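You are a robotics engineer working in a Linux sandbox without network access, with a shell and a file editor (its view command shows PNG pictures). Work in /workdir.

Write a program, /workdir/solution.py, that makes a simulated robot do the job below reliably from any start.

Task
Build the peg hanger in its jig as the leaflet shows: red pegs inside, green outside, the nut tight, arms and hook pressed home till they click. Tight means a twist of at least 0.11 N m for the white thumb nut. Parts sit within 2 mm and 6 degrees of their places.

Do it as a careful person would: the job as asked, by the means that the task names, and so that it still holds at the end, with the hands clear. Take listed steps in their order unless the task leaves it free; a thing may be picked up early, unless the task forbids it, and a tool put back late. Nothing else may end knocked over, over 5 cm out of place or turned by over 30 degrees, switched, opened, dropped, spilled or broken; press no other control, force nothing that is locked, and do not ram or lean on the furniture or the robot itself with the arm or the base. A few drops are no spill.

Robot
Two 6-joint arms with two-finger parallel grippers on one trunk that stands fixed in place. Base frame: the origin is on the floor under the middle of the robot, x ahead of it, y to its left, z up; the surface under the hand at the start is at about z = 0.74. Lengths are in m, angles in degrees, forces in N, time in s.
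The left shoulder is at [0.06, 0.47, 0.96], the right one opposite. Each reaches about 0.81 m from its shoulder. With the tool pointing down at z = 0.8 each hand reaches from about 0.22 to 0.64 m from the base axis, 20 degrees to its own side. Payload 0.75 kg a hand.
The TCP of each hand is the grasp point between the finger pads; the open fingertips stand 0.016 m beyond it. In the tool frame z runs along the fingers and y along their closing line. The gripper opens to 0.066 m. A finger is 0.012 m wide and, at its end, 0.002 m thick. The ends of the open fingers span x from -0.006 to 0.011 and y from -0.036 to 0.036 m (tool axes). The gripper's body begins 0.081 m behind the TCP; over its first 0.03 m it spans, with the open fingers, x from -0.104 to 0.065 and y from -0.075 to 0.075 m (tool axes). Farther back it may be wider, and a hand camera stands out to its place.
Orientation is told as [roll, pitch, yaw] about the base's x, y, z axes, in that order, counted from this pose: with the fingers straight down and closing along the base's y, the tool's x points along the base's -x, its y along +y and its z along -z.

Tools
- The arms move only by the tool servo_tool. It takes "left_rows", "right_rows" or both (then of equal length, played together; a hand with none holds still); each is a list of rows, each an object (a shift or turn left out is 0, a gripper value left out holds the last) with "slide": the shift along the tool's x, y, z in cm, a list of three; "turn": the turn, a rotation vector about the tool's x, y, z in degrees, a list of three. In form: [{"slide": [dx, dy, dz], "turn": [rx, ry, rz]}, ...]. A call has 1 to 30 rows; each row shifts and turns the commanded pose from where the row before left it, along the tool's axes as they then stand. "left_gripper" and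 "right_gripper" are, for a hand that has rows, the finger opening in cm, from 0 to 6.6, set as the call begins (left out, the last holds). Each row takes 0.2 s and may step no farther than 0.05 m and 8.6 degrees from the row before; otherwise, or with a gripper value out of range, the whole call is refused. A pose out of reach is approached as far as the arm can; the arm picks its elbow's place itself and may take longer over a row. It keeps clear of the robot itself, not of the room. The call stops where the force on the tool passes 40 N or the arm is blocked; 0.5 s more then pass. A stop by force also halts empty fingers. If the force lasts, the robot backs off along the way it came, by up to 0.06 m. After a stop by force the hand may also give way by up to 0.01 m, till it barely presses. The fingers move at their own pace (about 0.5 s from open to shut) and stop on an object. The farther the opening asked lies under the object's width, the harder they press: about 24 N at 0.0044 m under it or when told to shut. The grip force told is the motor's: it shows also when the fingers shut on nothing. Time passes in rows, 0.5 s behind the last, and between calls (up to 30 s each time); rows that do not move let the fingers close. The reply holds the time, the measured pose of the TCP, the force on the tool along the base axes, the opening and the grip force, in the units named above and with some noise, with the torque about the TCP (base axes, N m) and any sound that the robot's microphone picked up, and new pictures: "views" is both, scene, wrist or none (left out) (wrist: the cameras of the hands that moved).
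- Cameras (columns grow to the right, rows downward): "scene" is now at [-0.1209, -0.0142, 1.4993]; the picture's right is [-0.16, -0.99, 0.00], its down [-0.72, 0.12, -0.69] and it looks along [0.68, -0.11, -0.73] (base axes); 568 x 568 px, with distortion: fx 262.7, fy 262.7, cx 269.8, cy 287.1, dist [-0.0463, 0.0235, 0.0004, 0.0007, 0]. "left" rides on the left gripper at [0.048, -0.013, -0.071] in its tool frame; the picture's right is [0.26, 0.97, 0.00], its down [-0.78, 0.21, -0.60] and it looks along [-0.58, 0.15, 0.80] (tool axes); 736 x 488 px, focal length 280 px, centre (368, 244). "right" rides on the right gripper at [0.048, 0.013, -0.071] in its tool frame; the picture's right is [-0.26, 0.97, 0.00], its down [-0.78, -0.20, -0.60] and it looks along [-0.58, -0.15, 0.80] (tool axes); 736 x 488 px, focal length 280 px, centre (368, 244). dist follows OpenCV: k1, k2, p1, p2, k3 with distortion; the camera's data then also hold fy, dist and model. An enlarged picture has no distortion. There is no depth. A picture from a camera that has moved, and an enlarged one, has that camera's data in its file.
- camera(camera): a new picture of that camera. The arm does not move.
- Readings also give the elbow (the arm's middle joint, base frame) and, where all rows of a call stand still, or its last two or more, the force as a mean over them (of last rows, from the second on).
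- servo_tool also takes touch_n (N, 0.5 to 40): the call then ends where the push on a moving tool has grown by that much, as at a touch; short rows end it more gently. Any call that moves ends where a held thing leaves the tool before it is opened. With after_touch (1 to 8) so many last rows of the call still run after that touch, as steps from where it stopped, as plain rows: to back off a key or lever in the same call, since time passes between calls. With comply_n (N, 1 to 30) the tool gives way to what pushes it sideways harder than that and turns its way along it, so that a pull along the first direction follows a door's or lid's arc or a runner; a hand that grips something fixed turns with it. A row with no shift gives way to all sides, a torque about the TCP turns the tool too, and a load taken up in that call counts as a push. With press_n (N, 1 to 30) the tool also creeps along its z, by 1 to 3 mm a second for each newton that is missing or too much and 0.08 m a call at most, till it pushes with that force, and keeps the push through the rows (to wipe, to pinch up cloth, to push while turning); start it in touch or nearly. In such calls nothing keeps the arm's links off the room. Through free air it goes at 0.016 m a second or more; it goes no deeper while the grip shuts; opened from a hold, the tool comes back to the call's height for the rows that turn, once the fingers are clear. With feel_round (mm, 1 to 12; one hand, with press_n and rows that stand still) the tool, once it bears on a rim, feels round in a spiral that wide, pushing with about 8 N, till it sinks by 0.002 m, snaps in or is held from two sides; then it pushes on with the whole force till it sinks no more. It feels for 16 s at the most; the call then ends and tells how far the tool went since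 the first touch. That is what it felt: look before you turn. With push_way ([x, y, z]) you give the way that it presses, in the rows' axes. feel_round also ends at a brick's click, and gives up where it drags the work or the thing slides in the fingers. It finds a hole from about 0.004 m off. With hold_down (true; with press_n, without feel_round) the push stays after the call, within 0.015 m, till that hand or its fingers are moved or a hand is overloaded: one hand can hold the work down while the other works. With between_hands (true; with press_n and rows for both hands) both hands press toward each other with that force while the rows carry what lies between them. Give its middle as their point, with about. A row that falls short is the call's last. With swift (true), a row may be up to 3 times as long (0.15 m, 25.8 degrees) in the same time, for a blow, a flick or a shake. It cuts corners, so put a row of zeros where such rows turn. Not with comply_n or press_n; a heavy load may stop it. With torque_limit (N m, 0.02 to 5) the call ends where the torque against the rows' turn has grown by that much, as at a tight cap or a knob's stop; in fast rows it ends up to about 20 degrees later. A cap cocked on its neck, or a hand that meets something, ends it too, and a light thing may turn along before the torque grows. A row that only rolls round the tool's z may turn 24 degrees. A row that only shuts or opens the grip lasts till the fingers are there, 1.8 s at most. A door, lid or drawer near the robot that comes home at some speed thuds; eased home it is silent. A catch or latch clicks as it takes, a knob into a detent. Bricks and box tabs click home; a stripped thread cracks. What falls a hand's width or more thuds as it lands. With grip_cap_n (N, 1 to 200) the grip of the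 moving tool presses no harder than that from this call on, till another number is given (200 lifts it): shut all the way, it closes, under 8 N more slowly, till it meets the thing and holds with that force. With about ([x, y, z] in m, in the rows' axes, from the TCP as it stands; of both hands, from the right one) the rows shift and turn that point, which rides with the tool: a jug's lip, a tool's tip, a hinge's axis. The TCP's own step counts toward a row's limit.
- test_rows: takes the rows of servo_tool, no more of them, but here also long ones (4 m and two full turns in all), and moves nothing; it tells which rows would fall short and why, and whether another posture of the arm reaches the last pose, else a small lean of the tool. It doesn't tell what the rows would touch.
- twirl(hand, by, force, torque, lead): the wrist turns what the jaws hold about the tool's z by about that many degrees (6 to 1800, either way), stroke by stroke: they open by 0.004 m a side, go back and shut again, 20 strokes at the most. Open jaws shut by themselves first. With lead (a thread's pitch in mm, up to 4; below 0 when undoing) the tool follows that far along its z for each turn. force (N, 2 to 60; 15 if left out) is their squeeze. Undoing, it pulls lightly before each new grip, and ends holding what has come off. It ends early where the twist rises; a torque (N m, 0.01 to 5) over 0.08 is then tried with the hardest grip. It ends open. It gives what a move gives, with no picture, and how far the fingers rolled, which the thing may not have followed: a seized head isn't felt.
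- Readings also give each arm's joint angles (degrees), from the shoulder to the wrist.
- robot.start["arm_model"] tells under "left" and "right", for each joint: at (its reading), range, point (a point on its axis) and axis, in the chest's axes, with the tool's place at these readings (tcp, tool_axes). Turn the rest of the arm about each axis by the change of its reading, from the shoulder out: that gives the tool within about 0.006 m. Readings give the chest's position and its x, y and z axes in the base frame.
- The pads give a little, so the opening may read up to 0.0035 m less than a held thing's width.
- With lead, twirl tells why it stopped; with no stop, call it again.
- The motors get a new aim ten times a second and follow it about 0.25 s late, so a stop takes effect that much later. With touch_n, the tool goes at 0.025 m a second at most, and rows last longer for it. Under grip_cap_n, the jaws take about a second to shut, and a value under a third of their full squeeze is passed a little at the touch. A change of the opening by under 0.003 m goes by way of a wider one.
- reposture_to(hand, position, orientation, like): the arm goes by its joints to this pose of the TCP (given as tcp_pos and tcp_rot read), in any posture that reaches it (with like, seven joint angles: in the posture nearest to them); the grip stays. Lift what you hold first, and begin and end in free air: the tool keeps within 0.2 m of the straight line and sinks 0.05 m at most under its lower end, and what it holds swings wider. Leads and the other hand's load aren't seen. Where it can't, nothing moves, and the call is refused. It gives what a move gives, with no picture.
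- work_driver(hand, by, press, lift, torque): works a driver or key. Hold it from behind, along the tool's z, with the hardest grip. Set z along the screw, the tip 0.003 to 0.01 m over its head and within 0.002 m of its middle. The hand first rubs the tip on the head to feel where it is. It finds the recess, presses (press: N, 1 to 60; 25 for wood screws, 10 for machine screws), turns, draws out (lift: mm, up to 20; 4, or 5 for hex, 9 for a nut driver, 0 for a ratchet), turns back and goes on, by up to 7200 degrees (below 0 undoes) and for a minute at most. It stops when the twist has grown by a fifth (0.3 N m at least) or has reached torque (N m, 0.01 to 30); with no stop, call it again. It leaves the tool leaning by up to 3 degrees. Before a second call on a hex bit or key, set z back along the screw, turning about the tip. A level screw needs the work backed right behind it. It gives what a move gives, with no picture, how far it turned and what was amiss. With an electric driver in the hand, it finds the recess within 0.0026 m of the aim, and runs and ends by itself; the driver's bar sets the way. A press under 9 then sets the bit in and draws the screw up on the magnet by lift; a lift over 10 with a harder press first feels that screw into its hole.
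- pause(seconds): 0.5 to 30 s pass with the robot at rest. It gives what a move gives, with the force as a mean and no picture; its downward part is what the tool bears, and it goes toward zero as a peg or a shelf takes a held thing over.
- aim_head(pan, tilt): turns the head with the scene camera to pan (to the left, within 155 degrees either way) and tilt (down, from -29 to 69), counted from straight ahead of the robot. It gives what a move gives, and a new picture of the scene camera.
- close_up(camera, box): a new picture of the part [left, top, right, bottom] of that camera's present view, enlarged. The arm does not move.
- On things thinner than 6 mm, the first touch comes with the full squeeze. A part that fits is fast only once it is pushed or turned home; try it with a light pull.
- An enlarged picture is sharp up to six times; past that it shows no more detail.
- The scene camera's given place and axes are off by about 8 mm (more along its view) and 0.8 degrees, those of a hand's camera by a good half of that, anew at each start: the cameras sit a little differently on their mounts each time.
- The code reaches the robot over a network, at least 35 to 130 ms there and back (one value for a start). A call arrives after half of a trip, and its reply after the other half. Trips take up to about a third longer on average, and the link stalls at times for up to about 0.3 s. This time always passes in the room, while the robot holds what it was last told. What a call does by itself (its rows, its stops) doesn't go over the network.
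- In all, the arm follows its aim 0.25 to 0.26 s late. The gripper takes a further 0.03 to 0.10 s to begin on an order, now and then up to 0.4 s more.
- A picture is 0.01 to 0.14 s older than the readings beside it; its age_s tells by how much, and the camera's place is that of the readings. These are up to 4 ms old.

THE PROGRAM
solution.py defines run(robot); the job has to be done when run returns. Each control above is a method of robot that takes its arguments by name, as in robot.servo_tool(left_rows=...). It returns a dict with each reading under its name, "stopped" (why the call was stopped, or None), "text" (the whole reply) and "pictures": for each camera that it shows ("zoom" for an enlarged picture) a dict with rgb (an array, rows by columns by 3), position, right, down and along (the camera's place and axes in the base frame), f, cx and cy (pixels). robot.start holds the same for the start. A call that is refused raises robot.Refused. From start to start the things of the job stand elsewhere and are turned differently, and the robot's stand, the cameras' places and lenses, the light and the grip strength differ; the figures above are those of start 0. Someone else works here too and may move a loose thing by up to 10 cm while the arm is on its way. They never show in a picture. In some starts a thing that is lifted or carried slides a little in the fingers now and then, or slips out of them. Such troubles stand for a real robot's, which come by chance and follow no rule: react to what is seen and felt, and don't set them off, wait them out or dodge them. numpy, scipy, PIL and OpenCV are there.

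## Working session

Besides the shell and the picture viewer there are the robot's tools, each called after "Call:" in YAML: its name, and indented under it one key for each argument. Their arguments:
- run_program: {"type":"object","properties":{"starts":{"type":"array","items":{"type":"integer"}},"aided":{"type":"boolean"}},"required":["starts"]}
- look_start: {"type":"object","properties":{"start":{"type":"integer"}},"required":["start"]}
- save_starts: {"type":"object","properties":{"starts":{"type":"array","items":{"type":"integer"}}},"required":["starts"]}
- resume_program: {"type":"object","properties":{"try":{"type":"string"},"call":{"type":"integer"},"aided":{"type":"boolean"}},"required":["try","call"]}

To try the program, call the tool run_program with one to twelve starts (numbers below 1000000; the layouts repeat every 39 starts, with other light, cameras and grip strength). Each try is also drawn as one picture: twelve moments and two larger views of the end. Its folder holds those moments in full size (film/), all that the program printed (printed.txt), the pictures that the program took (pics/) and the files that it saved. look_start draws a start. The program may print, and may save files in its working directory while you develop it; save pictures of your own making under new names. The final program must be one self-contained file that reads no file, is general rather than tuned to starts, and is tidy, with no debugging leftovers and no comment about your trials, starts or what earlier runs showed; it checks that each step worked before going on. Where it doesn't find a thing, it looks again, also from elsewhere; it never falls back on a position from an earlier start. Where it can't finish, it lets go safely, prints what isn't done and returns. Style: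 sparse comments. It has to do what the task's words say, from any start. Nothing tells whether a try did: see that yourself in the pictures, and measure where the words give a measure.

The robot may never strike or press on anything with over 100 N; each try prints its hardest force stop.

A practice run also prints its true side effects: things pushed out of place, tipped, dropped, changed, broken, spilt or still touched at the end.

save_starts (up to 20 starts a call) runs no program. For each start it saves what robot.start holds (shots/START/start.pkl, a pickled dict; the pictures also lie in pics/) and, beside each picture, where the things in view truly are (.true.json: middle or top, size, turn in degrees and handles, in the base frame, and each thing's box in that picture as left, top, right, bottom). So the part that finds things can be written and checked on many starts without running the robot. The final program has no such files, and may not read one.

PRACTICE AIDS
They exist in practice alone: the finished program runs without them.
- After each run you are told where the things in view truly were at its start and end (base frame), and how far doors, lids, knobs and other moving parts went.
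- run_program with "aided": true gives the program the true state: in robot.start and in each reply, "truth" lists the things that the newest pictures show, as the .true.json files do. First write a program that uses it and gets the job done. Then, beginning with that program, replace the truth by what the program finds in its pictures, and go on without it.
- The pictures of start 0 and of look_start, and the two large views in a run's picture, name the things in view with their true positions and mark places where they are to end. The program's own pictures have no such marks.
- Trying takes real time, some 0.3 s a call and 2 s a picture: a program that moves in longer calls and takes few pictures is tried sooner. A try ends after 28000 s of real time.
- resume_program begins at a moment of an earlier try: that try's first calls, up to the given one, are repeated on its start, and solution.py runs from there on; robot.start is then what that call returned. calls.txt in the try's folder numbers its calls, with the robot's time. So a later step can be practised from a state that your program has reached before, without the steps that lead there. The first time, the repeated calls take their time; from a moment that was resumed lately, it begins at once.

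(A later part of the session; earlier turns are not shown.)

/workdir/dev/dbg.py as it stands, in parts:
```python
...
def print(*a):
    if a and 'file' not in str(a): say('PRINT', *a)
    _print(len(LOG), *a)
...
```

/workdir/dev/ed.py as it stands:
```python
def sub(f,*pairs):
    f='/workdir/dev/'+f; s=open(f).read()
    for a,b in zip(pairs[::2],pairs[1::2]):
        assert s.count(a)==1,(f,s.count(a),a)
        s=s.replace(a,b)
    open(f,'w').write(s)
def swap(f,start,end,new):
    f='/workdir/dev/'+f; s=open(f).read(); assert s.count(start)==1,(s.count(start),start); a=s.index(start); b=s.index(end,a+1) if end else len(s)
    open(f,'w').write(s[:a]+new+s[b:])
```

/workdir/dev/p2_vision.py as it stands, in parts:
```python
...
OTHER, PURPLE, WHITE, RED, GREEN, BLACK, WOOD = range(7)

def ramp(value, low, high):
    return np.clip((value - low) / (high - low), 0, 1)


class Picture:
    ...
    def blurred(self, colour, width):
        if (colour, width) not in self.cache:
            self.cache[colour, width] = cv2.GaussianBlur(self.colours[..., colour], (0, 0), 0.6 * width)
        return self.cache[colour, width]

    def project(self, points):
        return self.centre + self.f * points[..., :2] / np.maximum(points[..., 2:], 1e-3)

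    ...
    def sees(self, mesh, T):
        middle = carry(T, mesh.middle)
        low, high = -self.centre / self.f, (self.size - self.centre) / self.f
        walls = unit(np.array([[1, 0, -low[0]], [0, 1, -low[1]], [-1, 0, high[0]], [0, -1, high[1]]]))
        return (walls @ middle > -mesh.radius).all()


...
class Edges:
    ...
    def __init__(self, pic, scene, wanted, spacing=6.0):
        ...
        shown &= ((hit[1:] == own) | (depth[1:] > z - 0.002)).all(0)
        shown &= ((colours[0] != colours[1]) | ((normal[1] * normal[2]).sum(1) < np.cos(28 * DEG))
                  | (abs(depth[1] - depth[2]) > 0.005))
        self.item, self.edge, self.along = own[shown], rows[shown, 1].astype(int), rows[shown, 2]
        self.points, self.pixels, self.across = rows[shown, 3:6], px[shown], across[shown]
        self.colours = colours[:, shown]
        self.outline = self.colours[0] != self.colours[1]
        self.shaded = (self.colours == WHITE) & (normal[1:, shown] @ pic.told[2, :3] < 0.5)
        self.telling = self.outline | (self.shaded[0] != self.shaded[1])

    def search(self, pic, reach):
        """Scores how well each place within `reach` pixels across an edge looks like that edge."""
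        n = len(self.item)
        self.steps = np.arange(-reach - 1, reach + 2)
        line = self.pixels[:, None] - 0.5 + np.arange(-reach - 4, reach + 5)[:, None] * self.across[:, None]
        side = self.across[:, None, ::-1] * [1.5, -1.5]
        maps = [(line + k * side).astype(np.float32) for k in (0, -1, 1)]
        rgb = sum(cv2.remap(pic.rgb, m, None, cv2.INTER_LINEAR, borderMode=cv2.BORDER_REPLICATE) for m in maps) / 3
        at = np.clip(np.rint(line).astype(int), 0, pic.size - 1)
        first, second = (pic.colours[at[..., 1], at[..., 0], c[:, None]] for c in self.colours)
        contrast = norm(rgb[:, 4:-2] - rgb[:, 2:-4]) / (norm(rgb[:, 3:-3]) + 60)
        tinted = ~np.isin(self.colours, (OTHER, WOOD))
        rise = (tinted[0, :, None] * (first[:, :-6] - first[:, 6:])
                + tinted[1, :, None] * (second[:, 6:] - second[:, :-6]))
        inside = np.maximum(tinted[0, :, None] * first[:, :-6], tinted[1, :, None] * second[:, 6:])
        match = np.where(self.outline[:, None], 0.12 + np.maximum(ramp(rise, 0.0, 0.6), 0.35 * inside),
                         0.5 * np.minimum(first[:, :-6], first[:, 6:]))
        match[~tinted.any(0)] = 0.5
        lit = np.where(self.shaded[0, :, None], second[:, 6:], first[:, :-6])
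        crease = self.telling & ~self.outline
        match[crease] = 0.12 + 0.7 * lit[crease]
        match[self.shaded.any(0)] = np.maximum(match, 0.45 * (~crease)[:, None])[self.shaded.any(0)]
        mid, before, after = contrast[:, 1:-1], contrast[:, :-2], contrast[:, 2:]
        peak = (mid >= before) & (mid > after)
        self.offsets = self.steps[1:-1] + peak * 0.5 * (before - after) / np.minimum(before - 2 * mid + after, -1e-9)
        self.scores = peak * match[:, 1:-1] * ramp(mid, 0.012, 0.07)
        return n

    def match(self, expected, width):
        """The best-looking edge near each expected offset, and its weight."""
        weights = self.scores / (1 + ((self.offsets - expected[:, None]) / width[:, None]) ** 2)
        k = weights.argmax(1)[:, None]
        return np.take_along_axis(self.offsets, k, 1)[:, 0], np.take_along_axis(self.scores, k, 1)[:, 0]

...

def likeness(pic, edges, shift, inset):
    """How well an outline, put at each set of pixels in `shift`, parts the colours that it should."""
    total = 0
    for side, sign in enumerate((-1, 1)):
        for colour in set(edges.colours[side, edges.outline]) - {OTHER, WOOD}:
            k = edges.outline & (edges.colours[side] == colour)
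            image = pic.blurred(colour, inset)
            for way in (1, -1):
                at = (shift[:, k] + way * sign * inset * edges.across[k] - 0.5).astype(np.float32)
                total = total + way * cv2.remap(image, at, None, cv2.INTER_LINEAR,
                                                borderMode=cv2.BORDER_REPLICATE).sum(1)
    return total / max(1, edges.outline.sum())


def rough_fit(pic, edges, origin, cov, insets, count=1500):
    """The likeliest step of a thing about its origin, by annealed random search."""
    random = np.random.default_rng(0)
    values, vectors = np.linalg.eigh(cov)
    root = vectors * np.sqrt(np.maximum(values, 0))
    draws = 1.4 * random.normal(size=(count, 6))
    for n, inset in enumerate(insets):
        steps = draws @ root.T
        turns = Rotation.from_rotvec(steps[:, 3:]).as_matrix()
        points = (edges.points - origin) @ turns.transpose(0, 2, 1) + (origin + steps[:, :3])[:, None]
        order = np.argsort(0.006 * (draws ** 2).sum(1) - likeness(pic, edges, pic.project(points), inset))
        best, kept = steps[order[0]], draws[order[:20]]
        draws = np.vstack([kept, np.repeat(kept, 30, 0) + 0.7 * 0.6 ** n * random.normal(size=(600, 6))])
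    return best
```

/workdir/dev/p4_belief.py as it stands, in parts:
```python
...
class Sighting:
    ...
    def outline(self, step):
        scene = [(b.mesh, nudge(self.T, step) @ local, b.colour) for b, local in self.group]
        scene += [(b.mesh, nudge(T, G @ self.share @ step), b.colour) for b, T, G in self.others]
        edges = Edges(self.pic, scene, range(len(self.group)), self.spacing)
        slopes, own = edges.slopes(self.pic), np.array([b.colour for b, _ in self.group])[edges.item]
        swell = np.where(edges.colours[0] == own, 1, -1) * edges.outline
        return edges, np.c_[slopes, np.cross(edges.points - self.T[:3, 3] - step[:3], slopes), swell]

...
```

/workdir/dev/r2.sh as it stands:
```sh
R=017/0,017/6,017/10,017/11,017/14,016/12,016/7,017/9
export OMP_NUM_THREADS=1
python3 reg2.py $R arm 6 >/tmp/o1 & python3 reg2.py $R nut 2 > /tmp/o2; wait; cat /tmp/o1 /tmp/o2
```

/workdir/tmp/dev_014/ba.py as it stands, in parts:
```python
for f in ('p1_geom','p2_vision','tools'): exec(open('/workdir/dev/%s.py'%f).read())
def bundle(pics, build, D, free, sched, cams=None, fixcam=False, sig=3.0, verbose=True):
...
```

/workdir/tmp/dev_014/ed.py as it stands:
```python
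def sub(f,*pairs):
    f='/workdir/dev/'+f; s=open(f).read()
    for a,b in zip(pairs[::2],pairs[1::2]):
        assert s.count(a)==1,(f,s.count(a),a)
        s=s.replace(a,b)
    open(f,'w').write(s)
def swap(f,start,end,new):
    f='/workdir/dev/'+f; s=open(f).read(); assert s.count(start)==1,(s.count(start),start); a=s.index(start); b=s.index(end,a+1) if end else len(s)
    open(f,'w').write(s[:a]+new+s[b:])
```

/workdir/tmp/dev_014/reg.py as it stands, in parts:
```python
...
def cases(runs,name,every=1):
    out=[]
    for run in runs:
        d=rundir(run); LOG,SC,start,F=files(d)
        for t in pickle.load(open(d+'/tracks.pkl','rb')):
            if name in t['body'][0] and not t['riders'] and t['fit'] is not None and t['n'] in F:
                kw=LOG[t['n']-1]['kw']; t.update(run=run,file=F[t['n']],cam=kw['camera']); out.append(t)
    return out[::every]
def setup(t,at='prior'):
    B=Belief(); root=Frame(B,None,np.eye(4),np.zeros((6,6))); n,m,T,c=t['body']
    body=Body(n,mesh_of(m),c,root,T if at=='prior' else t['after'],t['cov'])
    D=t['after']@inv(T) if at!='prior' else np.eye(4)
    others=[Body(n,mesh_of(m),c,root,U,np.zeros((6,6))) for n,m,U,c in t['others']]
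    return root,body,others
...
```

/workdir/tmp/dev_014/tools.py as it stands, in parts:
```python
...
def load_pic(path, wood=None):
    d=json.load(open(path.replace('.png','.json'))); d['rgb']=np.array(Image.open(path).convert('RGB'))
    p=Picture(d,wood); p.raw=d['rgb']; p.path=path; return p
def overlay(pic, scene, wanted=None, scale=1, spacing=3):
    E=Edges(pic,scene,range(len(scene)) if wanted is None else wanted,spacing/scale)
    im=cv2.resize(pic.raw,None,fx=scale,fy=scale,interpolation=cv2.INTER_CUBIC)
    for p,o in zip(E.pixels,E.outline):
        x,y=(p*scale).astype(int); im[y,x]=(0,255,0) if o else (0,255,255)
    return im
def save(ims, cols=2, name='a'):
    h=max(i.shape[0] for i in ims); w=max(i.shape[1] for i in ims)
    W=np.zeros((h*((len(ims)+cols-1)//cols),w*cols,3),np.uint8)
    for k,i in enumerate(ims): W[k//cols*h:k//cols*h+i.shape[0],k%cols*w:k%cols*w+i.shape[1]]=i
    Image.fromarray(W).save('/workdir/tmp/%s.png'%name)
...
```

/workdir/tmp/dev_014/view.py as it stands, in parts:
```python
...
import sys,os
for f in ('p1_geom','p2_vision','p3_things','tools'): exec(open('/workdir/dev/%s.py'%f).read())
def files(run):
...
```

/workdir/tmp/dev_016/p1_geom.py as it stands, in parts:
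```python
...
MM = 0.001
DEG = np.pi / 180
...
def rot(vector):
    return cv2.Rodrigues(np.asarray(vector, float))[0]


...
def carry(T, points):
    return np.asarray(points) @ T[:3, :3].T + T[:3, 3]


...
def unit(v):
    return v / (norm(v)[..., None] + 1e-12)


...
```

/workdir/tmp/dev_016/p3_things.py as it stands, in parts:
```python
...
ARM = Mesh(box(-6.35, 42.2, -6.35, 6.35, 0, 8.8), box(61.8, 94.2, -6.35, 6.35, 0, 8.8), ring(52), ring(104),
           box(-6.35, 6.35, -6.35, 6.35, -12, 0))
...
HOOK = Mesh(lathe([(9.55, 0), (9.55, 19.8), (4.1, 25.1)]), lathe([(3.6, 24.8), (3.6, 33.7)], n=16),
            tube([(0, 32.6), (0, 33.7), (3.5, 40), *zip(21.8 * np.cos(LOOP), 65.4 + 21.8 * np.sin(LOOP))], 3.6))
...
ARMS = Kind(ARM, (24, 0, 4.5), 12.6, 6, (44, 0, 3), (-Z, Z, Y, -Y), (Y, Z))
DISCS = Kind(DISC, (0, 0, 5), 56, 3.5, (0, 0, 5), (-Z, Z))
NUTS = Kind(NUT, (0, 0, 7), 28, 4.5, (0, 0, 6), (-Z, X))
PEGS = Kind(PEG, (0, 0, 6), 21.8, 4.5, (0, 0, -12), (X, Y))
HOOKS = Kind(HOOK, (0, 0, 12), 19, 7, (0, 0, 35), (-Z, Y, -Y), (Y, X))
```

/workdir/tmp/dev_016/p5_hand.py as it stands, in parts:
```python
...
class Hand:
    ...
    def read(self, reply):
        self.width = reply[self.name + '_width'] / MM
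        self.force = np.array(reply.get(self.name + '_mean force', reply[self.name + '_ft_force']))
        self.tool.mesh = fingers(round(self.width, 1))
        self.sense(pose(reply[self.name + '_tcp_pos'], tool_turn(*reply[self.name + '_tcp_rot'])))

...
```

```bash
cd /workdir/dev; cat > v2.py <<'E'
exec(open('/workdir/dev/reg.py').read().split("\nif __name__")[0])
ims=[]
for a in sys.argv[1:]:
    run,n=a.split(':')
    t=[t for t in cases([run],'arm') if t['n']==int(n)][0]
    n,m,T,c=t['body']; p=load_pic(t['file'],t['wood']); root,body,others=setup(t)
    sc=[(body.mesh,T,c)]+[(b.mesh,b.world,b.colour) for b in others if p.sees(b.mesh,b.world)]
    px=p.project(carry(T,body.mesh.points)); lo=np.maximum(px.min(0)-15,0).astype(int)*2; hi=np.minimum(px.max(0)+15,p.size).astype(int)*2
    ims+=[im[lo[1]:hi[1],lo[0]:hi[0]] for im in (overlay(p,sc,[0],2,5),)]
save(ims,1)
E
python3 v2.py 017/11:637 016/12:778 017/11:778
```

```text
(no output)
```

View /workdir/tmp/a.png

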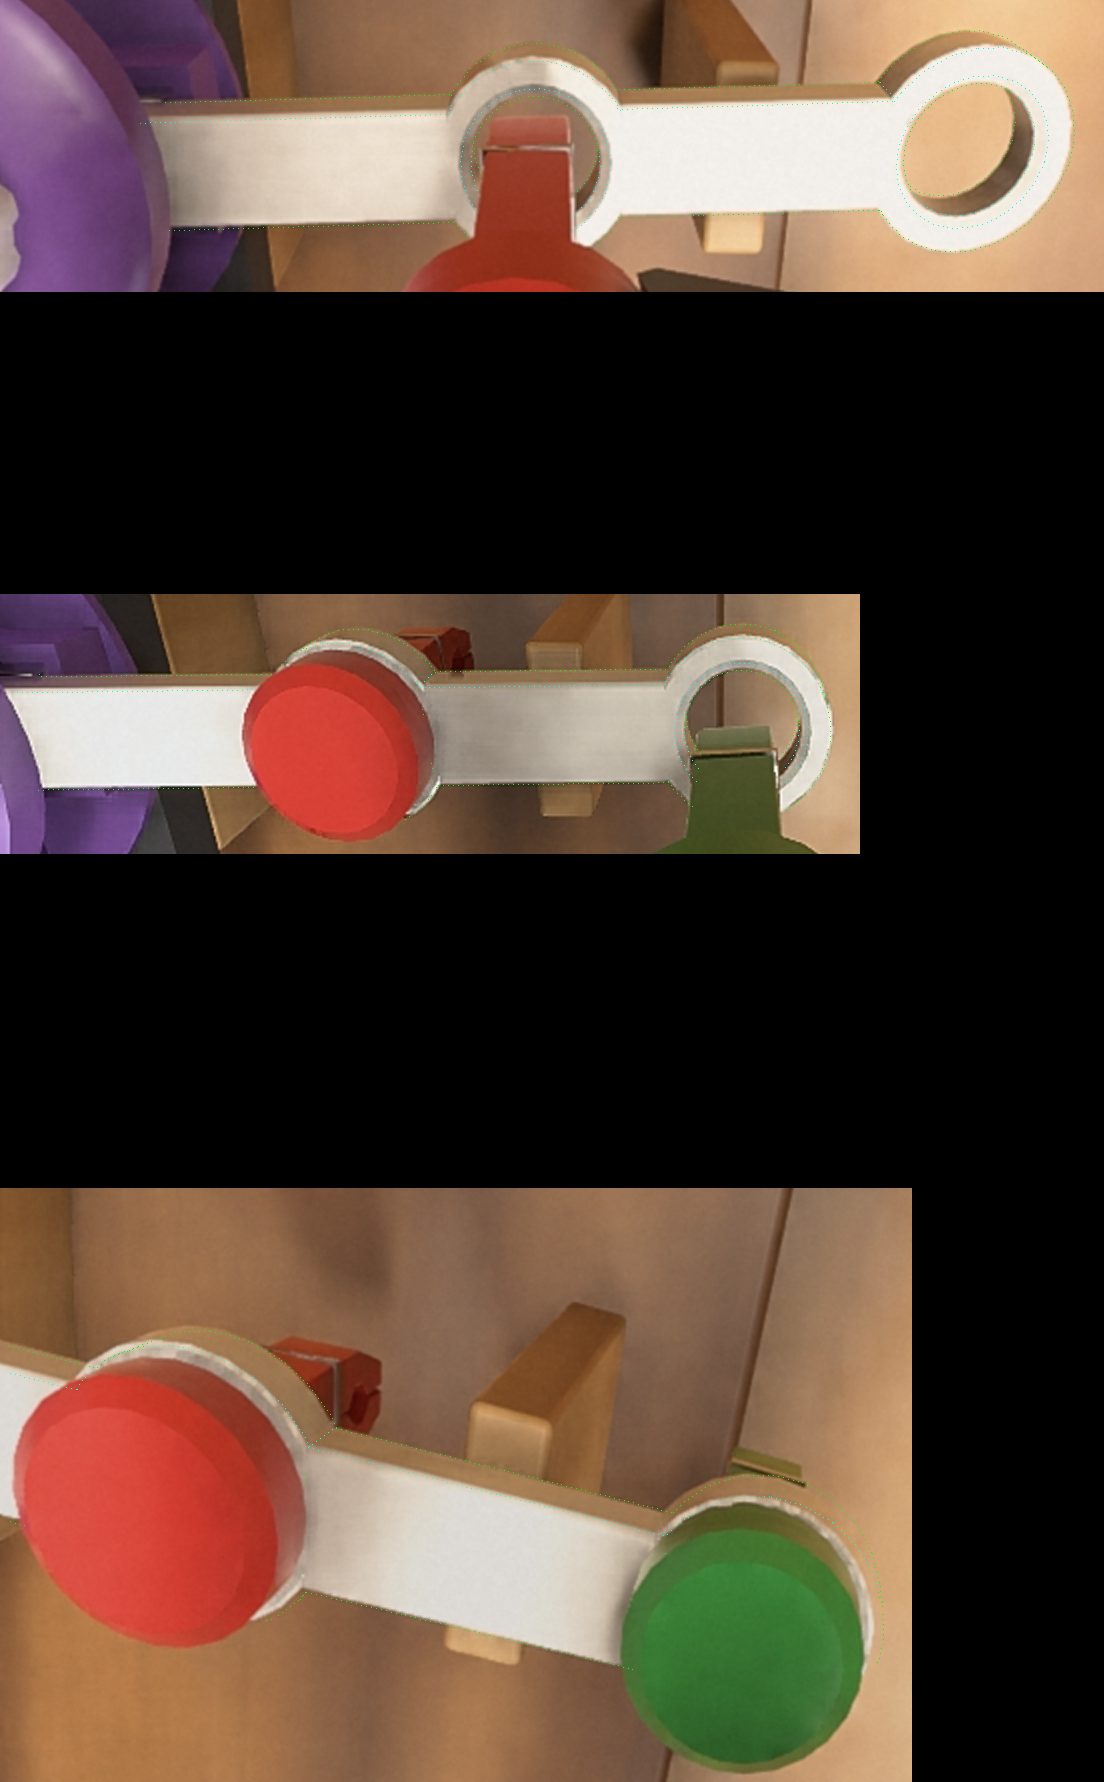

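```bash
cd /workdir/dev; python3 - <<'E'
from ed import *
sub('p2_vision.py', """        match[self.shaded.any(0)] = np.maximum(match, 0.45 * (~crease)[:, None])[self.shaded.any(0)]
""", """        dim = self.shaded.any(0) & ~crease
        match[dim] = 0.4 + 0.15 * match[dim]
""")
swap('p2_vision.py', "def likeness(", "def rough_fit(", '''def likeness(pic, edges, shift, inset):
    """How well the edges, put at each set of pixels in `shift`, part the colours that they should."""
    total = 0
    for side, sign in enumerate((-1, 1)):
        for colour in set(edges.colours[side, edges.telling]) - {OTHER, WOOD}:
            for way, chosen in ((1, edges.telling & ~edges.shaded[side]), (-1, edges.outline)):
                k = chosen & (edges.colours[side] == colour)
                if k.any():
                    at = (shift[:, k] + way * sign * inset * edges.across[k] - 0.5).astype(np.float32)
                    total = total + way * cv2.remap(pic.blurred(colour, inset), at, None, cv2.INTER_LINEAR,
                                                    borderMode=cv2.BORDER_REPLICATE).sum(1)
    return total / max(1, edges.outline.sum())


''')
E
bash r2.sh
```

```text
('other', 'left') 34 fit [0.26 0.75 0.91] tilt [0.8 6.1 7.3] shift [ 1.   6.9 12.6] 017/14:97 017/11:90 017/6:90
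('other', 'left near') 12 fit [0.83 0.84 0.91] tilt [0.3 1.1 2.7] shift [0.4 1.  2.4] 017/9:125 017/0:227 017/0:178
('other', 'right') 10 fit [0.87 0.88 0.94] tilt [0.5 1.3 3.6] shift [0.5 2.1 3. ] 017/14:240 017/9:241 017/11:265
('other', 'right near') 22 fit [0.77 0.83 0.87] tilt [0.4 1.5 2.5] shift [0.6 1.3 2.2] 017/10:149 017/14:192 017/0:266
('other', 'scene') 12 fit [0.85 0.92 0.94] tilt [1.  1.6 2.1] shift [0.9 1.3 1.6] 017/6:163 017/10:109 016/12:180
('seated', 'left') 54 fit [0.52 0.82 0.91] tilt [2.1 6.4 8.8] shift [ 1.6  7.9 12.2] 017/11:144 017/6:154 017/11:235
('seated', 'right') 55 fit [0.83 0.9  0.96] tilt [1.2 2.  2.9] shift [1.  1.7 2.3] 017/11:665 017/11:682 016/12:248
('seated', 'right near') 11 fit [0.8  0.86 0.95] tilt [1.9 3.4 4.2] shift [1.8 2.7 3.7] 017/9:265 017/11:152 017/14:268
('seated', 'scene') 5 fit [0.84 0.85 0.92] tilt [1.9 2.1 2.2] shift [1.2 2.1 2.3] 017/10:315 016/12:669 017/11:181
('other', 'left') 30 fit [0.4  0.67 0.82] tilt [2.9 4.5 7.1] shift [1.1 4.8 7.6] 017/11:388 017/6:359 016/12:366
('other', 'left near') 3 fit [0.67 0.68 0.71] tilt [1.8 2.1 2.3] shift [0.5 1.4 1.7] 017/14:342 016/7:335 017/9:339
('other', 'right') 5 fit [0.18 0.43 0.72] tilt [ 1.1  6.2 12. ] shift [ 0.7  7.3 13.2] 017/10:386 017/10:408 017/0:362
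('other', 'right near') 11 fit [0.71 0.75 0.8 ] tilt [1.4 2.2 2.7] shift [0.7 1.3 2.2] 017/9:354 016/7:356 017/11:384
('other', 'scene') 7 fit [0.9  0.92 0.95] tilt [ 1.8 10.6 18.3] shift [0.8 3.2 6. ] 016/7:324 017/9:329 017/11:357
('stud', 'left') 63 fit [0.85 0.9  0.94] tilt [3.3 3.7 4. ] shift [0.7 1.7 2.3] 017/11:407 017/11:503 017/9:382
('stud', 'right') 33 fit [0.8  0.9  0.94] tilt [2.7 4.7 5.4] shift [0.8 1.8 4.4] 017/10:392 016/12:820 017/14:478
('stud', 'right near') 5 fit [0.81 0.84 0.93] tilt [3.  4.3 5.5] shift [0.4 1.1 1.2] 017/14:469 017/14:454 016/7:505
('stud', 'scene') 2 fit [0.33 0.36 0.43] tilt [ 9.1 13.8 15.3] shift [10.2 11.3 11.8] 017/10:401 017/10:398
('table', 'right') 9 fit [0.72 0.76 0.79] tilt [1.4 2.7 2.8] shift [1.5 1.7 2. ] 017/14:354 017/10:363 017/9:348
('table', 'scene') 4 fit [0.08 0.42 0.93] tilt [1.6 1.9 2. ] shift [0.6 2.9 4.3] 017/10:403 017/10:359 016/7:364
```

```bash
cd /workdir/dev; python3 - <<'E'
from ed import *
sub('p2_vision.py', """        self.telling = self.outline | (self.shaded[0] != self.shaded[1])
""", """        self.grazed = self.shaded & (abs((normal[1:, shown] * unit(self.points)).sum(-1)) < GZ)
        self.telling = self.outline | (self.shaded[0] != self.shaded[1])
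""", "((1, edges.telling & ~edges.shaded[side]), (-1, edges.outline))", "((1, (edges.outline | edges.grazed[1 - side]) & ~edges.grazed[side]), (-1, edges.outline))", "def ramp(", "import os\nGZ = float(os.environ.get('GZ', 0.5))\ndef ramp(")
E
for g in 0.4 0.65; do GZ=$g bash r2.sh | grep -v "scene\|stud"; echo; done
```

```text
('other', 'left') 34 fit [0.65 0.78 0.91] tilt [0.7 1.9 6.2] shift [1.1 2.8 8.6] 017/11:90 017/9:101 017/14:97
('other', 'left near') 12 fit [0.82 0.85 0.9 ] tilt [0.3 1.1 2.8] shift [0.3 0.8 1. ] 017/9:125 017/0:227 017/0:178
('other', 'right') 10 fit [0.88 0.88 0.93] tilt [0.4 1.2 3.6] shift [0.3 1.3 2.8] 017/14:240 017/9:241 017/11:265
('other', 'right near') 22 fit [0.78 0.83 0.89] tilt [0.6 1.5 8.3] shift [0.4 1.3 9.6] 017/10:149 017/0:266 017/14:192
('seated', 'left') 54 fit [0.74 0.84 0.92] tilt [2.  3.8 5.8] shift [ 1.3  5.7 11.3] 017/11:235 017/14:144 017/11:144
('seated', 'right') 55 fit [0.82 0.9  0.96] tilt [1.3 1.8 3.3] shift [0.9 1.7 2.3] 017/11:682 017/11:665 016/12:248
('seated', 'right near') 11 fit [0.79 0.83 0.94] tilt [1.9 4.  5.1] shift [1.9 2.7 3.8] 017/9:265 017/0:151 017/11:152
('other', 'left') 30 fit [0.57 0.76 0.83] tilt [2.4 3.9 5.6] shift [0.9 2.5 7.1] 017/11:391 017/11:396 017/0:341
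('other', 'left near') 3 fit [0.67 0.67 0.69] tilt [0.8 1.9 2.3] shift [0.3 1.3 1.7] 017/14:342 016/7:335 017/9:339
('other', 'right') 5 fit [0.17 0.43 0.68] tilt [1.  2.1 2.5] shift [0.5 2.2 4. ] 017/10:386 017/10:408 017/0:362
('other', 'right near') 11 fit [0.74 0.75 0.79] tilt [1.4 1.6 1.8] shift [0.6 0.9 2.1] 017/9:354 016/7:356 017/6:355
('table', 'right') 9 fit [0.72 0.75 0.79] tilt [2.2 2.5 2.9] shift [1.2 1.6 1.7] 017/10:363 017/14:354 017/9:348

('other', 'left') 34 fit [0.65 0.79 0.91] tilt [0.7 3.  8.1] shift [ 1.   6.9 12.3] 017/11:90 017/9:101 017/14:97
('other', 'left near') 12 fit [0.82 0.85 0.91] tilt [0.3 1.  2.8] shift [0.3 0.8 1. ] 017/0:227 017/0:178 017/9:125
('other', 'right') 10 fit [0.87 0.9  0.94] tilt [0.4 1.1 3.6] shift [0.3 1.8 3. ] 017/11:265 017/14:240 017/9:241
('other', 'right near') 22 fit [0.77 0.81 0.88] tilt [0.4 1.5 1.8] shift [0.6 1.3 2.3] 017/10:149 016/12:93 016/12:154
('seated', 'left') 54 fit [0.29 0.81 0.91] tilt [2.  6.  8.8] shift [ 1.5  7.3 13.5] 017/14:144 017/6:154 017/11:144
('seated', 'right') 55 fit [0.83 0.9  0.97] tilt [1.2 2.  2.9] shift [0.9 1.7 2.3] 017/11:665 017/11:682 016/12:248
('seated', 'right near') 11 fit [0.8  0.86 0.94] tilt [1.9 3.4 4.2] shift [1.8 2.7 3.7] 017/9:265 017/11:152 017/0:151
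('other', 'left') 30 fit [0.62 0.78 0.84] tilt [2.6 3.6 6.3] shift [1.1 3.4 6.3] 017/11:396 017/0:341 017/10:351
('other', 'left near') 3 fit [0.67 0.68 0.71] tilt [1.8 2.1 2.3] shift [0.5 1.4 1.7] 017/14:342 016/7:335 017/9:339
('other', 'right') 5 fit [0.19 0.44 0.7 ] tilt [1.8 2.1 2.4] shift [ 0.6  5.1 10.6] 017/10:386 017/10:408 017/0:362
('other', 'right near') 11 fit [0.72 0.75 0.8 ] tilt [1.3 1.8 1.9] shift [0.8 1.1 1.9] 017/9:354 016/7:356 017/6:355
('table', 'right') 9 fit [0.76 0.76 0.79] tilt [1.4 2.7 3. ] shift [1.5 1.7 2. ] 017/10:363 017/14:354 017/9:348
```

```bash
cd /workdir/dev; python3 - <<'E'
from ed import *
sub('p2_vision.py', "import os\nGZ = float(os.environ.get('GZ', 0.5))\n", "", "< GZ)", "< 0.47)")
for f in ('p1_geom','p2_vision','p3_things'): exec(open('/workdir/dev/%s.py'%f).read())
np.set_printoptions(precision=1,suppress=True,linewidth=200)
for com in ((44,0,3),(50,0,3.2)):
  P=ARM.points-np.array(com)*MM
  print([ (r,round(float(min(-(P@(rot(Y*p*DEG)@rot(X*r*DEG)).T)[:,2].min() for p in np.arange(-15,15,.25))/MM),1)) for r in range(0,181,10)])
P=HOOK.points-np.array((0,0,35))*MM
print([(r,round(float(-(P@rot(X*r*DEG).T)[:,2].min()/MM),1)) for r in range(0,181,10)])
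for k in (ARMS,DISCS,NUTS,PEGS,HOOKS): print([ (r[2,:3]*10,round(r[2,3]/MM,1)) for r in k.rests])
E
cat sim0.py
```

```text
[(0, 10.8), (10, 11.9), (20, 12.8), (30, 13.3), (40, 13.4), (50, 13.2), (60, 12.6), (70, 12.0), (80, 11.8), (90, 11.2), (100, 12.0), (110, 12.5), (120, 12.6), (130, 12.3), (140, 11.6), (150, 10.6), (160, 9.3), (170, 7.7), (180, 5.8)]
[(0, 10.4), (10, 11.4), (20, 12.4), (30, 13.0), (40, 13.2), (50, 13.1), (60, 12.6), (70, 12.2), (80, 12.2), (90, 11.8), (100, 12.5), (110, 13.0), (120, 13.0), (130, 12.6), (140, 11.9), (150, 10.7), (160, 9.3), (170, 7.6), (180, 5.6)]
[(0, 35.0), (10, 36.1), (20, 36.1), (30, 35.1), (40, 32.9), (50, 29.8), (60, 25.7), (70, 20.9), (80, 15.4), (90, 9.5), (100, 12.6), (110, 21.4), (120, 29.7), (130, 37.1), (140, 43.6), (150, 48.8), (160, 52.6), (170, 54.9), (180, 55.8)]
[(array([-1.1,  0. ,  9.9]), np.float64(12.6)), (array([ -0.,   0., -10.]), np.float64(8.8)), (array([  1., -10.,  -0.]), np.float64(6.9)), (array([ 1., 10., -0.]), np.float64(6.9))]
[(array([ 0.,  0., 10.]), np.float64(-0.0)), (array([ -0.,   0., -10.]), np.float64(11.0))]
[(array([ 0.,  0., 10.]), np.float64(0.0)), (array([-10.,   0.,   0.]), np.float64(13.3))]
[(array([-9.9,  0. ,  1.2]), np.float64(10.7)), (array([ 0. , -9.9,  1.1]), np.float64(10.7))]
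[(array([ 0.,  0., 10.]), np.float64(-0.0)), (array([  0. , -10. ,  -0.9]), np.float64(11.2)), (array([ 0. , 10. , -0.9]), np.float64(11.2))]
# crude offline check of the planner (no pictures)
import sys,pickle,os
os.chdir('/workdir/tmp'); exec(open('/workdir/solution.py').read())
import json
class R: pass
for s in map(int,sys.argv[1:]):
    r=R(); r.start=pickle.load(open('/workdir/shots/%d/start.pkl'%s,'rb')); j=Job(r)
    th=json.load(open('/workdir/shots/%d/pics/000_scene.true.json'%s))['things']
    nut=[t for t in th if 'nut' in t['name']][0]; arm=[t for t in th if 'arm' in t['name']][0]; yaw=arm['yaw']*DEG
    j.board.local=flat([*nut['centre'][:2],0.009],yaw)@flat([0.08,0,0]); j.rack.local=flat([0.57,-0.45,0.075]); j.jig.local=flat([0.555,-0.15,0.091])
    j.things+=[j.board,j.rack,j.jig,j.hub,*j.arms,j.disc,j.nut,j.hook,*j.reds,*j.greens]
    say=print; H=j.hub.world
    def do(part,goals,drop,relay=True,final=True):
        t=time.time()
        if relay:
            plan=j.best_relay(part,goals,drop,-0.15*(part is j.hook)); tell(part.name+' relay %.1fs'%(time.time()-t),plan,part); part.put(j.room,plan[3],spread(1,1)); part.rise=0.025
        if final:
            t=time.time(); plan=j.best_carry(part,part.world,part.rise,goals,drop); tell(part.name+' %.1fs'%(time.time()-t),plan,part); part.put(j.room,goals[0] if plan[3] is None else plan[3],spread(1,1))
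    hk=(H@flat(Z*0.033,-np.pi/2))[None]
    do(j.hook,hk,0.03,final=False)
    for a,y in zip(j.arms,(0,90,-90,180)): do(a,(H@flat((0,0,0),y*DEG)@flat(X*0.02))[None],0.025)
    do(j.disc,H@flat(Z*0.009)@TURNS,0.05); do(j.nut,H@flat(Z*0.02)@TURNS,0.035)
    for pegs,x in ((j.reds,0.072),(j.greens,0.124)):
        for p,y in zip(pegs,(0,90,-90,180)): do(p,flat(carry(H@flat((0,0,0),y*DEG),[x,0,0.009]))[None]@TURNS[::12],0.066,False)
    do(j.hook,hk,0.03,False)
```

```bash
cd /workdir; grep -h "!!" runs/01[67]*/trace.txt | sed 's/^ *[0-9]* *//' | cut -c1-110 | sed 's/[0-9.]\+/N/g' | sort | uniq -c | sort -rn | head; awk '$1>=719 && $1<=735' runs/017_start15/trace.txt | cut -c1-140 | sed 's/ \+/ /g' | grep -v "scene\|CKPT"; echo; awk '$1>=238 && $1<=262' runs/017_start9/trace.txt | cut -c1-140 | sed 's/ \+/ /g' | grep -v "scene\|CKPT"
```

```text
     74 !! servo_tool ['heard: snap'] None
      2 !! servo_tool ['stopped in row N (right hand): the torque grew by the amount asked; the commanded pose is now 
      2 !! servo_tool ['stopped in row N (left hand): the held thing left the tool; the commanded pose is now the meas
      1 !! servo_tool ['stopped in row N (right hand): the torque grew by the amount asked; the commanded pose is now
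 719 right move at [554. -31.5 895.4] err [ 1.7 -1.1 1.2] mm [ 0.1 -0.5 0. ] deg w 20.3 F [0.7 0. 2.6] Tz -0.02 
 719 REL green peg tip [ 2.4 -0.9 35. ] turn [ 0.1 -0.5 0. ]
 720 right move at [553.5 -30.8 885.8] err [ 1.1 -0.4 2.2] mm [ 0.1 -0.4 -0.1] deg w 20.3 F [1.1 1.6 2.2] Tz 0.00 
 720 REL green peg tip [ 1.6 -0.2 25.5] turn [ 0.1 -0.4 -0.1]
 721 right move at [553.3 -31. 874.3] err [ 0.7 -0.5 1.4] mm [ 0.2 -0.3 -0.1] deg w 20.3 F [1.1 0.9 2.2] Tz -0.04 
 721 REL green peg tip [ 1.1 -0.2 14. ] turn [ 0.2 -0.3 -0.1]
 722 right move at [554. -30.6 863.1] err [ 1.1 -0.1 0.8] mm [ 0. -0.2 -0.2] deg w 20.3 F [-0.1 -0.7 2.1] Tz -0.05 
 722 REL green peg tip [1.5 0. 2.8] turn [ 0. -0.2 -0.2]
 723 right grip at [553.9 -31.4 861. ] w 31.3 F [1.6 1.1 1.8] Tz -0.00 
 724 right move at [553.9 -31.2 908. ] err [ 0. 0.2 -3. ] mm [-0.4 -0.1 0.6] deg w 31.3 F [ 1. 1. -3.1] Tz 0.05 
 725 see right arm 0.92 [-0.4 -0.1 2.4] mm [-2.8 1.1 -0. ] deg TRIED [0.75, 0.74, 0.92]
 725 see right green peg 0.95 [ 0. 1. -0.3] mm [ 3.9 0.6 -0.4] deg 
 726 see left arm 0.92 [-1.1 0. -1.2] mm [-0.1 -1.2 -0.4] deg 
 726 see left green peg 0.98 [ 0.1 -0.4 -0. ] mm [ 0.2 -1. 0.2] deg 
 726 PRINT the green peg is not seated; trying again
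 726 >> WITHDRAW
 727 left move at [ 409.8 116.6 1022.6] err [-2.4 0.5 -0.2] mm [-0.5 -0.1 -0. ] deg w 65.8 F [-0.3 0.4 -2.5] Tz 0.04 
 728 right move at [553.4 -32.3 986.8] err [-0.6 -1.4 0.6] mm [-0.1 -0.2 -0.1] deg w 31.3 F [-7.2 -7.4 -2.1] Tz 0.04 
 728 >> REVIEW
 729 left move at [ 336.7 498.9 1008.3] err [-3.3 0.6 -1.7] mm [-0.4 -0.5 0.1] deg w 65.8 F [3.8 0.4 0.8] Tz 0.03 
 730 right move at [ 337.1 -496.1 1009.3] err [-2.9 2. -0.7] mm [-0.1 -0.6 0.3] deg w 31.3 F [3.9 0.7 1. ] Tz 0.04 
 732 >> FIT green peg 
 732 >> FIND green peg 
 733 REL green peg tip [-2.6 -0. 0.7] turn [0.2 2.8 0.4]
 733 >> FIT green peg 
 733 >> FIND green peg 
 734 PLAN green peg right at [ 600.8 -479.9 817.6] lean 0 yaw 142
 734 >> PICK green peg right 
 735 right move at [ 599. -480.9 885.7] err [ 0.5 -2.8 0.7] mm [ 0.1 -0.2 -0.4] deg w 66.0 F [-7.8 -0.3 -0.2] Tz 0.06 

 238 right move at [279.3 -16.6 814.1] err [ 1.1 -1.4 -0.3] mm [ 0.4 -0. -0.1] deg w 65.5 F [0.2 1.2 1.6] Tz 0.07 
 239 see right arm 0.93 [-0.5 0. 1.7] mm [-2.2 -2.6 -2.8] deg TRIED [0.79, 0.82, 0.93]
 240 right move at [281.9 -15.6 784.5] err [3.8 0.4 0.7] mm [ 0. 0. -0.4] deg w 26.6 F [0. 1.2 2.2] Tz 0.05 
 241 see right arm 0.76 [-0.2 0.2 2.4] mm [-0.7 -0.4 -0.4] deg TRIED [0.76, 0.71, 0.8]
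 242 right move at [278.7 -16.4 762.6] err [ 1.4 -0.1 0. ] mm [-0. -0.1 -0.1] deg w 26.6 F [-0.2 1.6 1.6] Tz 0.06 
 242 right settle True at [278.7 -16.4 762.6] err [ 1.4 -0.1 0. ] mm [-0. -0.1 -0.1] deg w 26.6 F [-0.2 1.6 1.6] Tz 0.06 
 243 right grip at [278.3 -16.5 762.3] w 12.0 F [0.1 0.2 2.2] Tz 0.07 
 244 right move at [278.3 -17.1 787.2] err [ 0. -0.6 -0.1] mm [-0.1 0. 0.1] deg w 12.0 F [ 1.5 2.4 -2.6] Tz -0.02 
 245 see right arm 0.76 [-1.7 1.3 7.2] mm [-0.8 -3.4 -3.1] deg TRIED [0.64, 0.73, 0.76]
 245 >> ENTER right 
 246 right move at [ 513.3 -149.8 878.6] err [-0.6 4.9 -0.8] mm [0.1 0. 0.5] deg w 12.0 F [7.5 5.6 1.3] Tz -0.04 
 247 left move at [395.4 27.6 937.3] err [-1.5 0.7 1.5] mm [-0.1 0.1 -0.3] deg w 65.9 F [-3. 3.5 -0.1] Tz -0.05 
 248 see right hub 0.92 [-0.6 -0.1 0.2] mm [-0.4 -0.1 0.1] deg 
 248 see right arm 0.99 [ 0. -0. -0.4] mm [-0.2 0.1 -0.1] deg 
 248 see right arm 0.98 [-0.2 0.1 0. ] mm [-0. -0. 0.] deg 
 248 see right arm 0.64 [ 0.6 3.1 -1.8] mm [11.1 -0.3 0.4] deg TRIED [0.33, 0.64, 0.67]
 249 see left hub 0.79 [ 0.4 0.2 -0.1] mm [ 0. -0.1 0.1] deg TRIED [0.79, 0.79, 0.8]
 249 see left arm None [0. 0. 0.] mm [0. 0. 0.] deg 
 249 see left arm 0.81 [-0.1 0.2 -0.2] mm [ 0. -0.1 0.3] deg 
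 249 see left arm 0.86 [ 3.5 12.2 0.1] mm [-2.9 -1.7 0.5] deg TRIED [0.06, 0.21, 0.86]
 250 right move at [ 505.4 -159.1 857.4] err [-4.5 -4.5 -0.5] mm [0.1 0.3 0.2] deg w 12.0 F [-9.8 -5. -0.9] Tz 0.01 
 251 see right hub 0.94 [-0.2 -0.6 -0.2] mm [-0.1 -0. -0.1] deg 
 251 see right arm 1.0 [-0. -0.2 0.2] mm [0.2 0. 0.1] deg 
 251 see right arm 0.95 [-0. -0. -0.] mm [-0. 0. -0.] deg 
 251 see right arm 0.76 [ 1.3 -1.4 0.1] mm [ 0.1 -0.1 -0.4] deg TRIED [0.76, 0.69, 0.77]
 252 see left hub 0.72 [-0. -0.2 0.1] mm [ 0. -0.1 0.1] deg TRIED [0.72, 0.73, 0.74]
 252 see left arm None [0. 0. 0.] mm [0. 0. 0.] deg 
 252 see left arm 0.95 [-0.1 -0.3 0.2] mm [-0.1 -0. -0.1] deg 
 252 see left arm 0.94 [-0. 0. -0.3] mm [-0.6 -0.3 -0.3] deg 
 253 right move at [ 504.7 -156.3 856.7] err [-4.9 -3.4 -1.2] mm [-0.1 -0.2 -0.2] deg w 12.0 F [5.4 2.4 0.3] Tz -0.01 
 254 right move at [ 503.9 -156.3 854. ] err [-5.7 -3.3 -3.9] mm [-0.1 0.1 -0.2] deg w 11.8 F [9.6 4.9 1.7] Tz 0.04 
 255 right move at [ 503.3 -156.7 858.3] err [-6.3 -3.7 0.4] mm [-0.1 0.2 -0. ] deg w 11.8 F [-4.6 -3.6 -0.3] Tz 0.04 
 256 right move at [ 505.5 -155.4 864.8] err [-4.1 -2.4 6.9] mm [ 0.4 -0.6 0.1] deg w 11.8 F [-5.8 -4.1 0.1] Tz -0.01 
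 257 right move at [ 504.6 -156. 854.3] err [-5. -3. -3.7] mm [-0.1 0.3 0. ] deg w 12.0 F [8.5 4.2 1.1] Tz 0.00 
 258 right move at [ 506.4 -155. 864.2] err [-3.2 -2. 6.3] mm [ 0.4 -0.6 0.2] deg w 11.8 F [ 7.3 5.3 -1.7] Tz 0.04 
 259 right move at [ 503.7 -156.3 859.8] err [-5.9 -3.4 1.9] mm [ 0.1 0. -0. ] deg w 11.8 F [-4.2 -2.3 -1.9] Tz 0.05 
 259 right settle False at [ 503.7 -156.3 859.8] err [-5.9 -3.4 1.8] mm [ 0.1 0. -0. ] deg w 11.8 F [-4.2 -2.3 -1.9] Tz 0.05 
 260 right move at [ 508.7 -153.5 853.7] err [-0.9 -0.5 4.7] mm [ 0.7 -0.8 0.2] deg w 11.8 F [ 3.4 1.6 -0.6] Tz 0.04 
 260 REL arm tip [ 0.6 0.2 12.1] turn [-0.7 0.8 0.2]
 261 right trim at [ 508.6 -153.5 853.5] w 11.8 F [-0.8 0.6 0.5] Tz 0.04 asked [ 0.9 0.2 -1. ]
 261 REL arm tip [ 0.7 0.2 12. ] turn [-0.7 0.8 0.2]
 262 right trim at [ 509.4 -153.4 853.3] w 11.8 F [-4.7 -2.6 -0.3] Tz -0.05 asked [ 1.1 0.2 -1. ]
 262 REL arm tip [-0.1 -0.1 11.7] turn [-0.7 0.8 0.6]
```

```bash
cd /workdir; python3 - <<'E'
import re,glob
for f in sorted(glob.glob('runs/01[67]*/trace.txt')):
    L=open(f).read().split('>> TIGHTEN')
    if len(L)<2: continue
    L=L[-1].split('>> FIT')[0].splitlines(); out=[]
    for l in L:
        if ' push ' in l: out.append('%d'%round(-100*float(re.search(r'Tz (\S+)',l)[1])))
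        if ' grip ' in l and float(re.search(r' w (\S+)',l)[1])>35: out.append('|')
        if 'REL' in l: h='h%.1f'%float(l.split('[')[1].split(']')[0].split()[2]); out+=[h]*(not out or out[-1]!=h)
    s=' '.join(out); print(f.split('/')[1],s.count('|'),s[-170:])
E
```

```text
016_start12 9 h12.1 7 0 | h10.6 9 -7 | h8.9 7 4 | h7.4 8 11 | h5.9 5 4 | h4.5 8 -1 | h3.0 5 6 | h1.6 3 4 | h0.6 10 7 11 9 11 10 12 13 -2 27 33 |
016_start4 9 h12.1 7 -2 | h10.5 8 -4 | h9.0 13 5 | h7.5 10 -4 | h6.0 4 8 | h4.5 12 1 | h3.0 9 6 | h1.5 7 9 | h0.6 8 14 8 11 7 11 13 16 15 22 26 33 |
016_start7 9 h12.3 9 -3 | h10.6 10 2 | h9.2 8 -3 | h7.6 9 8 | h6.1 7 1 | h4.5 6 2 | h3.1 8 2 | h1.6 8 5 | h0.7 8 6 11 7 9 9 17 19 23 23 34 28 19 16 4 39 46 |
017_start0 9 h12.2 9 3 | h10.7 5 0 | h9.2 8 8 | h7.8 9 4 | h6.2 6 8 | h4.7 8 4 | h3.3 7 5 | h1.9 10 2 | h0.6 6 5 7 15 14 25 29 20 18 10 21 38 47 |
017_start11 9 h12.3 15 -2 | h10.8 5 -4 | h9.4 7 3 | h7.9 8 5 | h6.3 8 -4 | h4.8 2 7 | h3.4 6 2 | h2.0 6 -8 | h0.6 8 14 14 23 25 33 |
017_start13 9 h12.1 8 -1 | h10.6 6 2 | h9.1 3 6 | h7.7 10 -5 | h6.2 6 2 | h4.6 12 -3 | h3.2 9 3 | h1.8 5 2 | h0.6 2 11 7 15 13 18 26 22 18 7 25 33 |
017_start14 10 h12.2 9 -1 | h10.5 11 1 | h9.0 9 5 | h7.5 7 8 | h6.0 10 -4 | h4.5 -14 -9 | h4.4 9 2 | h2.9 6 1 | h1.4 5 1 | h0.6 7 9 9 5 8 17 22 27 37 |
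017_start15 9 h12.2 10 5 | h10.6 7 1 | h9.1 7 3 | h7.6 5 1 | h6.1 9 4 | h4.5 -5 -7 | h3.6 6 -7 | h1.9 5 2 | h0.6 10 9 3 10 19 22 26 35 |
017_start2 9 h12.3 5 -2 | h10.8 6 5 | h9.2 9 -4 | h7.7 6 5 | h6.2 8 -3 | h4.7 11 -4 | h3.3 9 4 | h1.9 6 -4 | h0.6 8 5 12 22 23 27 35 |
017_start3 9 h12.2 4 -3 | h10.5 10 -5 | h9.0 6 9 | h7.5 9 2 | h6.1 8 -3 | h4.5 5 -6 | h3.2 5 -3 | h1.7 7 -2 | h0.6 9 9 11 10 20 19 29 37 |
017_start5 9 h12.2 6 -1 | h10.7 9 -2 | h9.2 6 -3 | h7.8 10 5 | h6.2 10 10 | h4.7 9 -1 | h3.3 4 7 | h1.8 9 2 | h0.6 8 9 5 7 6 15 15 18 32 34 |
017_start6 9 h12.2 6 2 | h10.7 10 1 | h9.2 8 5 | h7.8 12 2 | h6.3 7 2 | h4.8 5 5 | h3.2 6 2 | h1.8 10 -5 | h0.6 6 7 6 13 15 15 32 31 |
017_start8 9 h12.2 5 -4 | h10.6 5 -6 | h9.1 9 -3 | h7.6 10 -4 | h6.1 7 -3 | h4.6 6 1 | h3.2 4 3 | h1.7 5 7 | h0.5 9 7 10 9 17 16 14 10 24 28 36 |
017_start9 10 | h4.5 9 5 | h3.0 -6 -8 | h3.0 9 14 11 8 9 10 7 7 11 8 8 12 9 14 13 7 10 14 12 15 10 10 10 10 9 9 12 9 11 11 13 10 10 9 9 10 -9 | h1.5 6 -3 | h0.5 11 9 8 10 17 17 26 33 |
```

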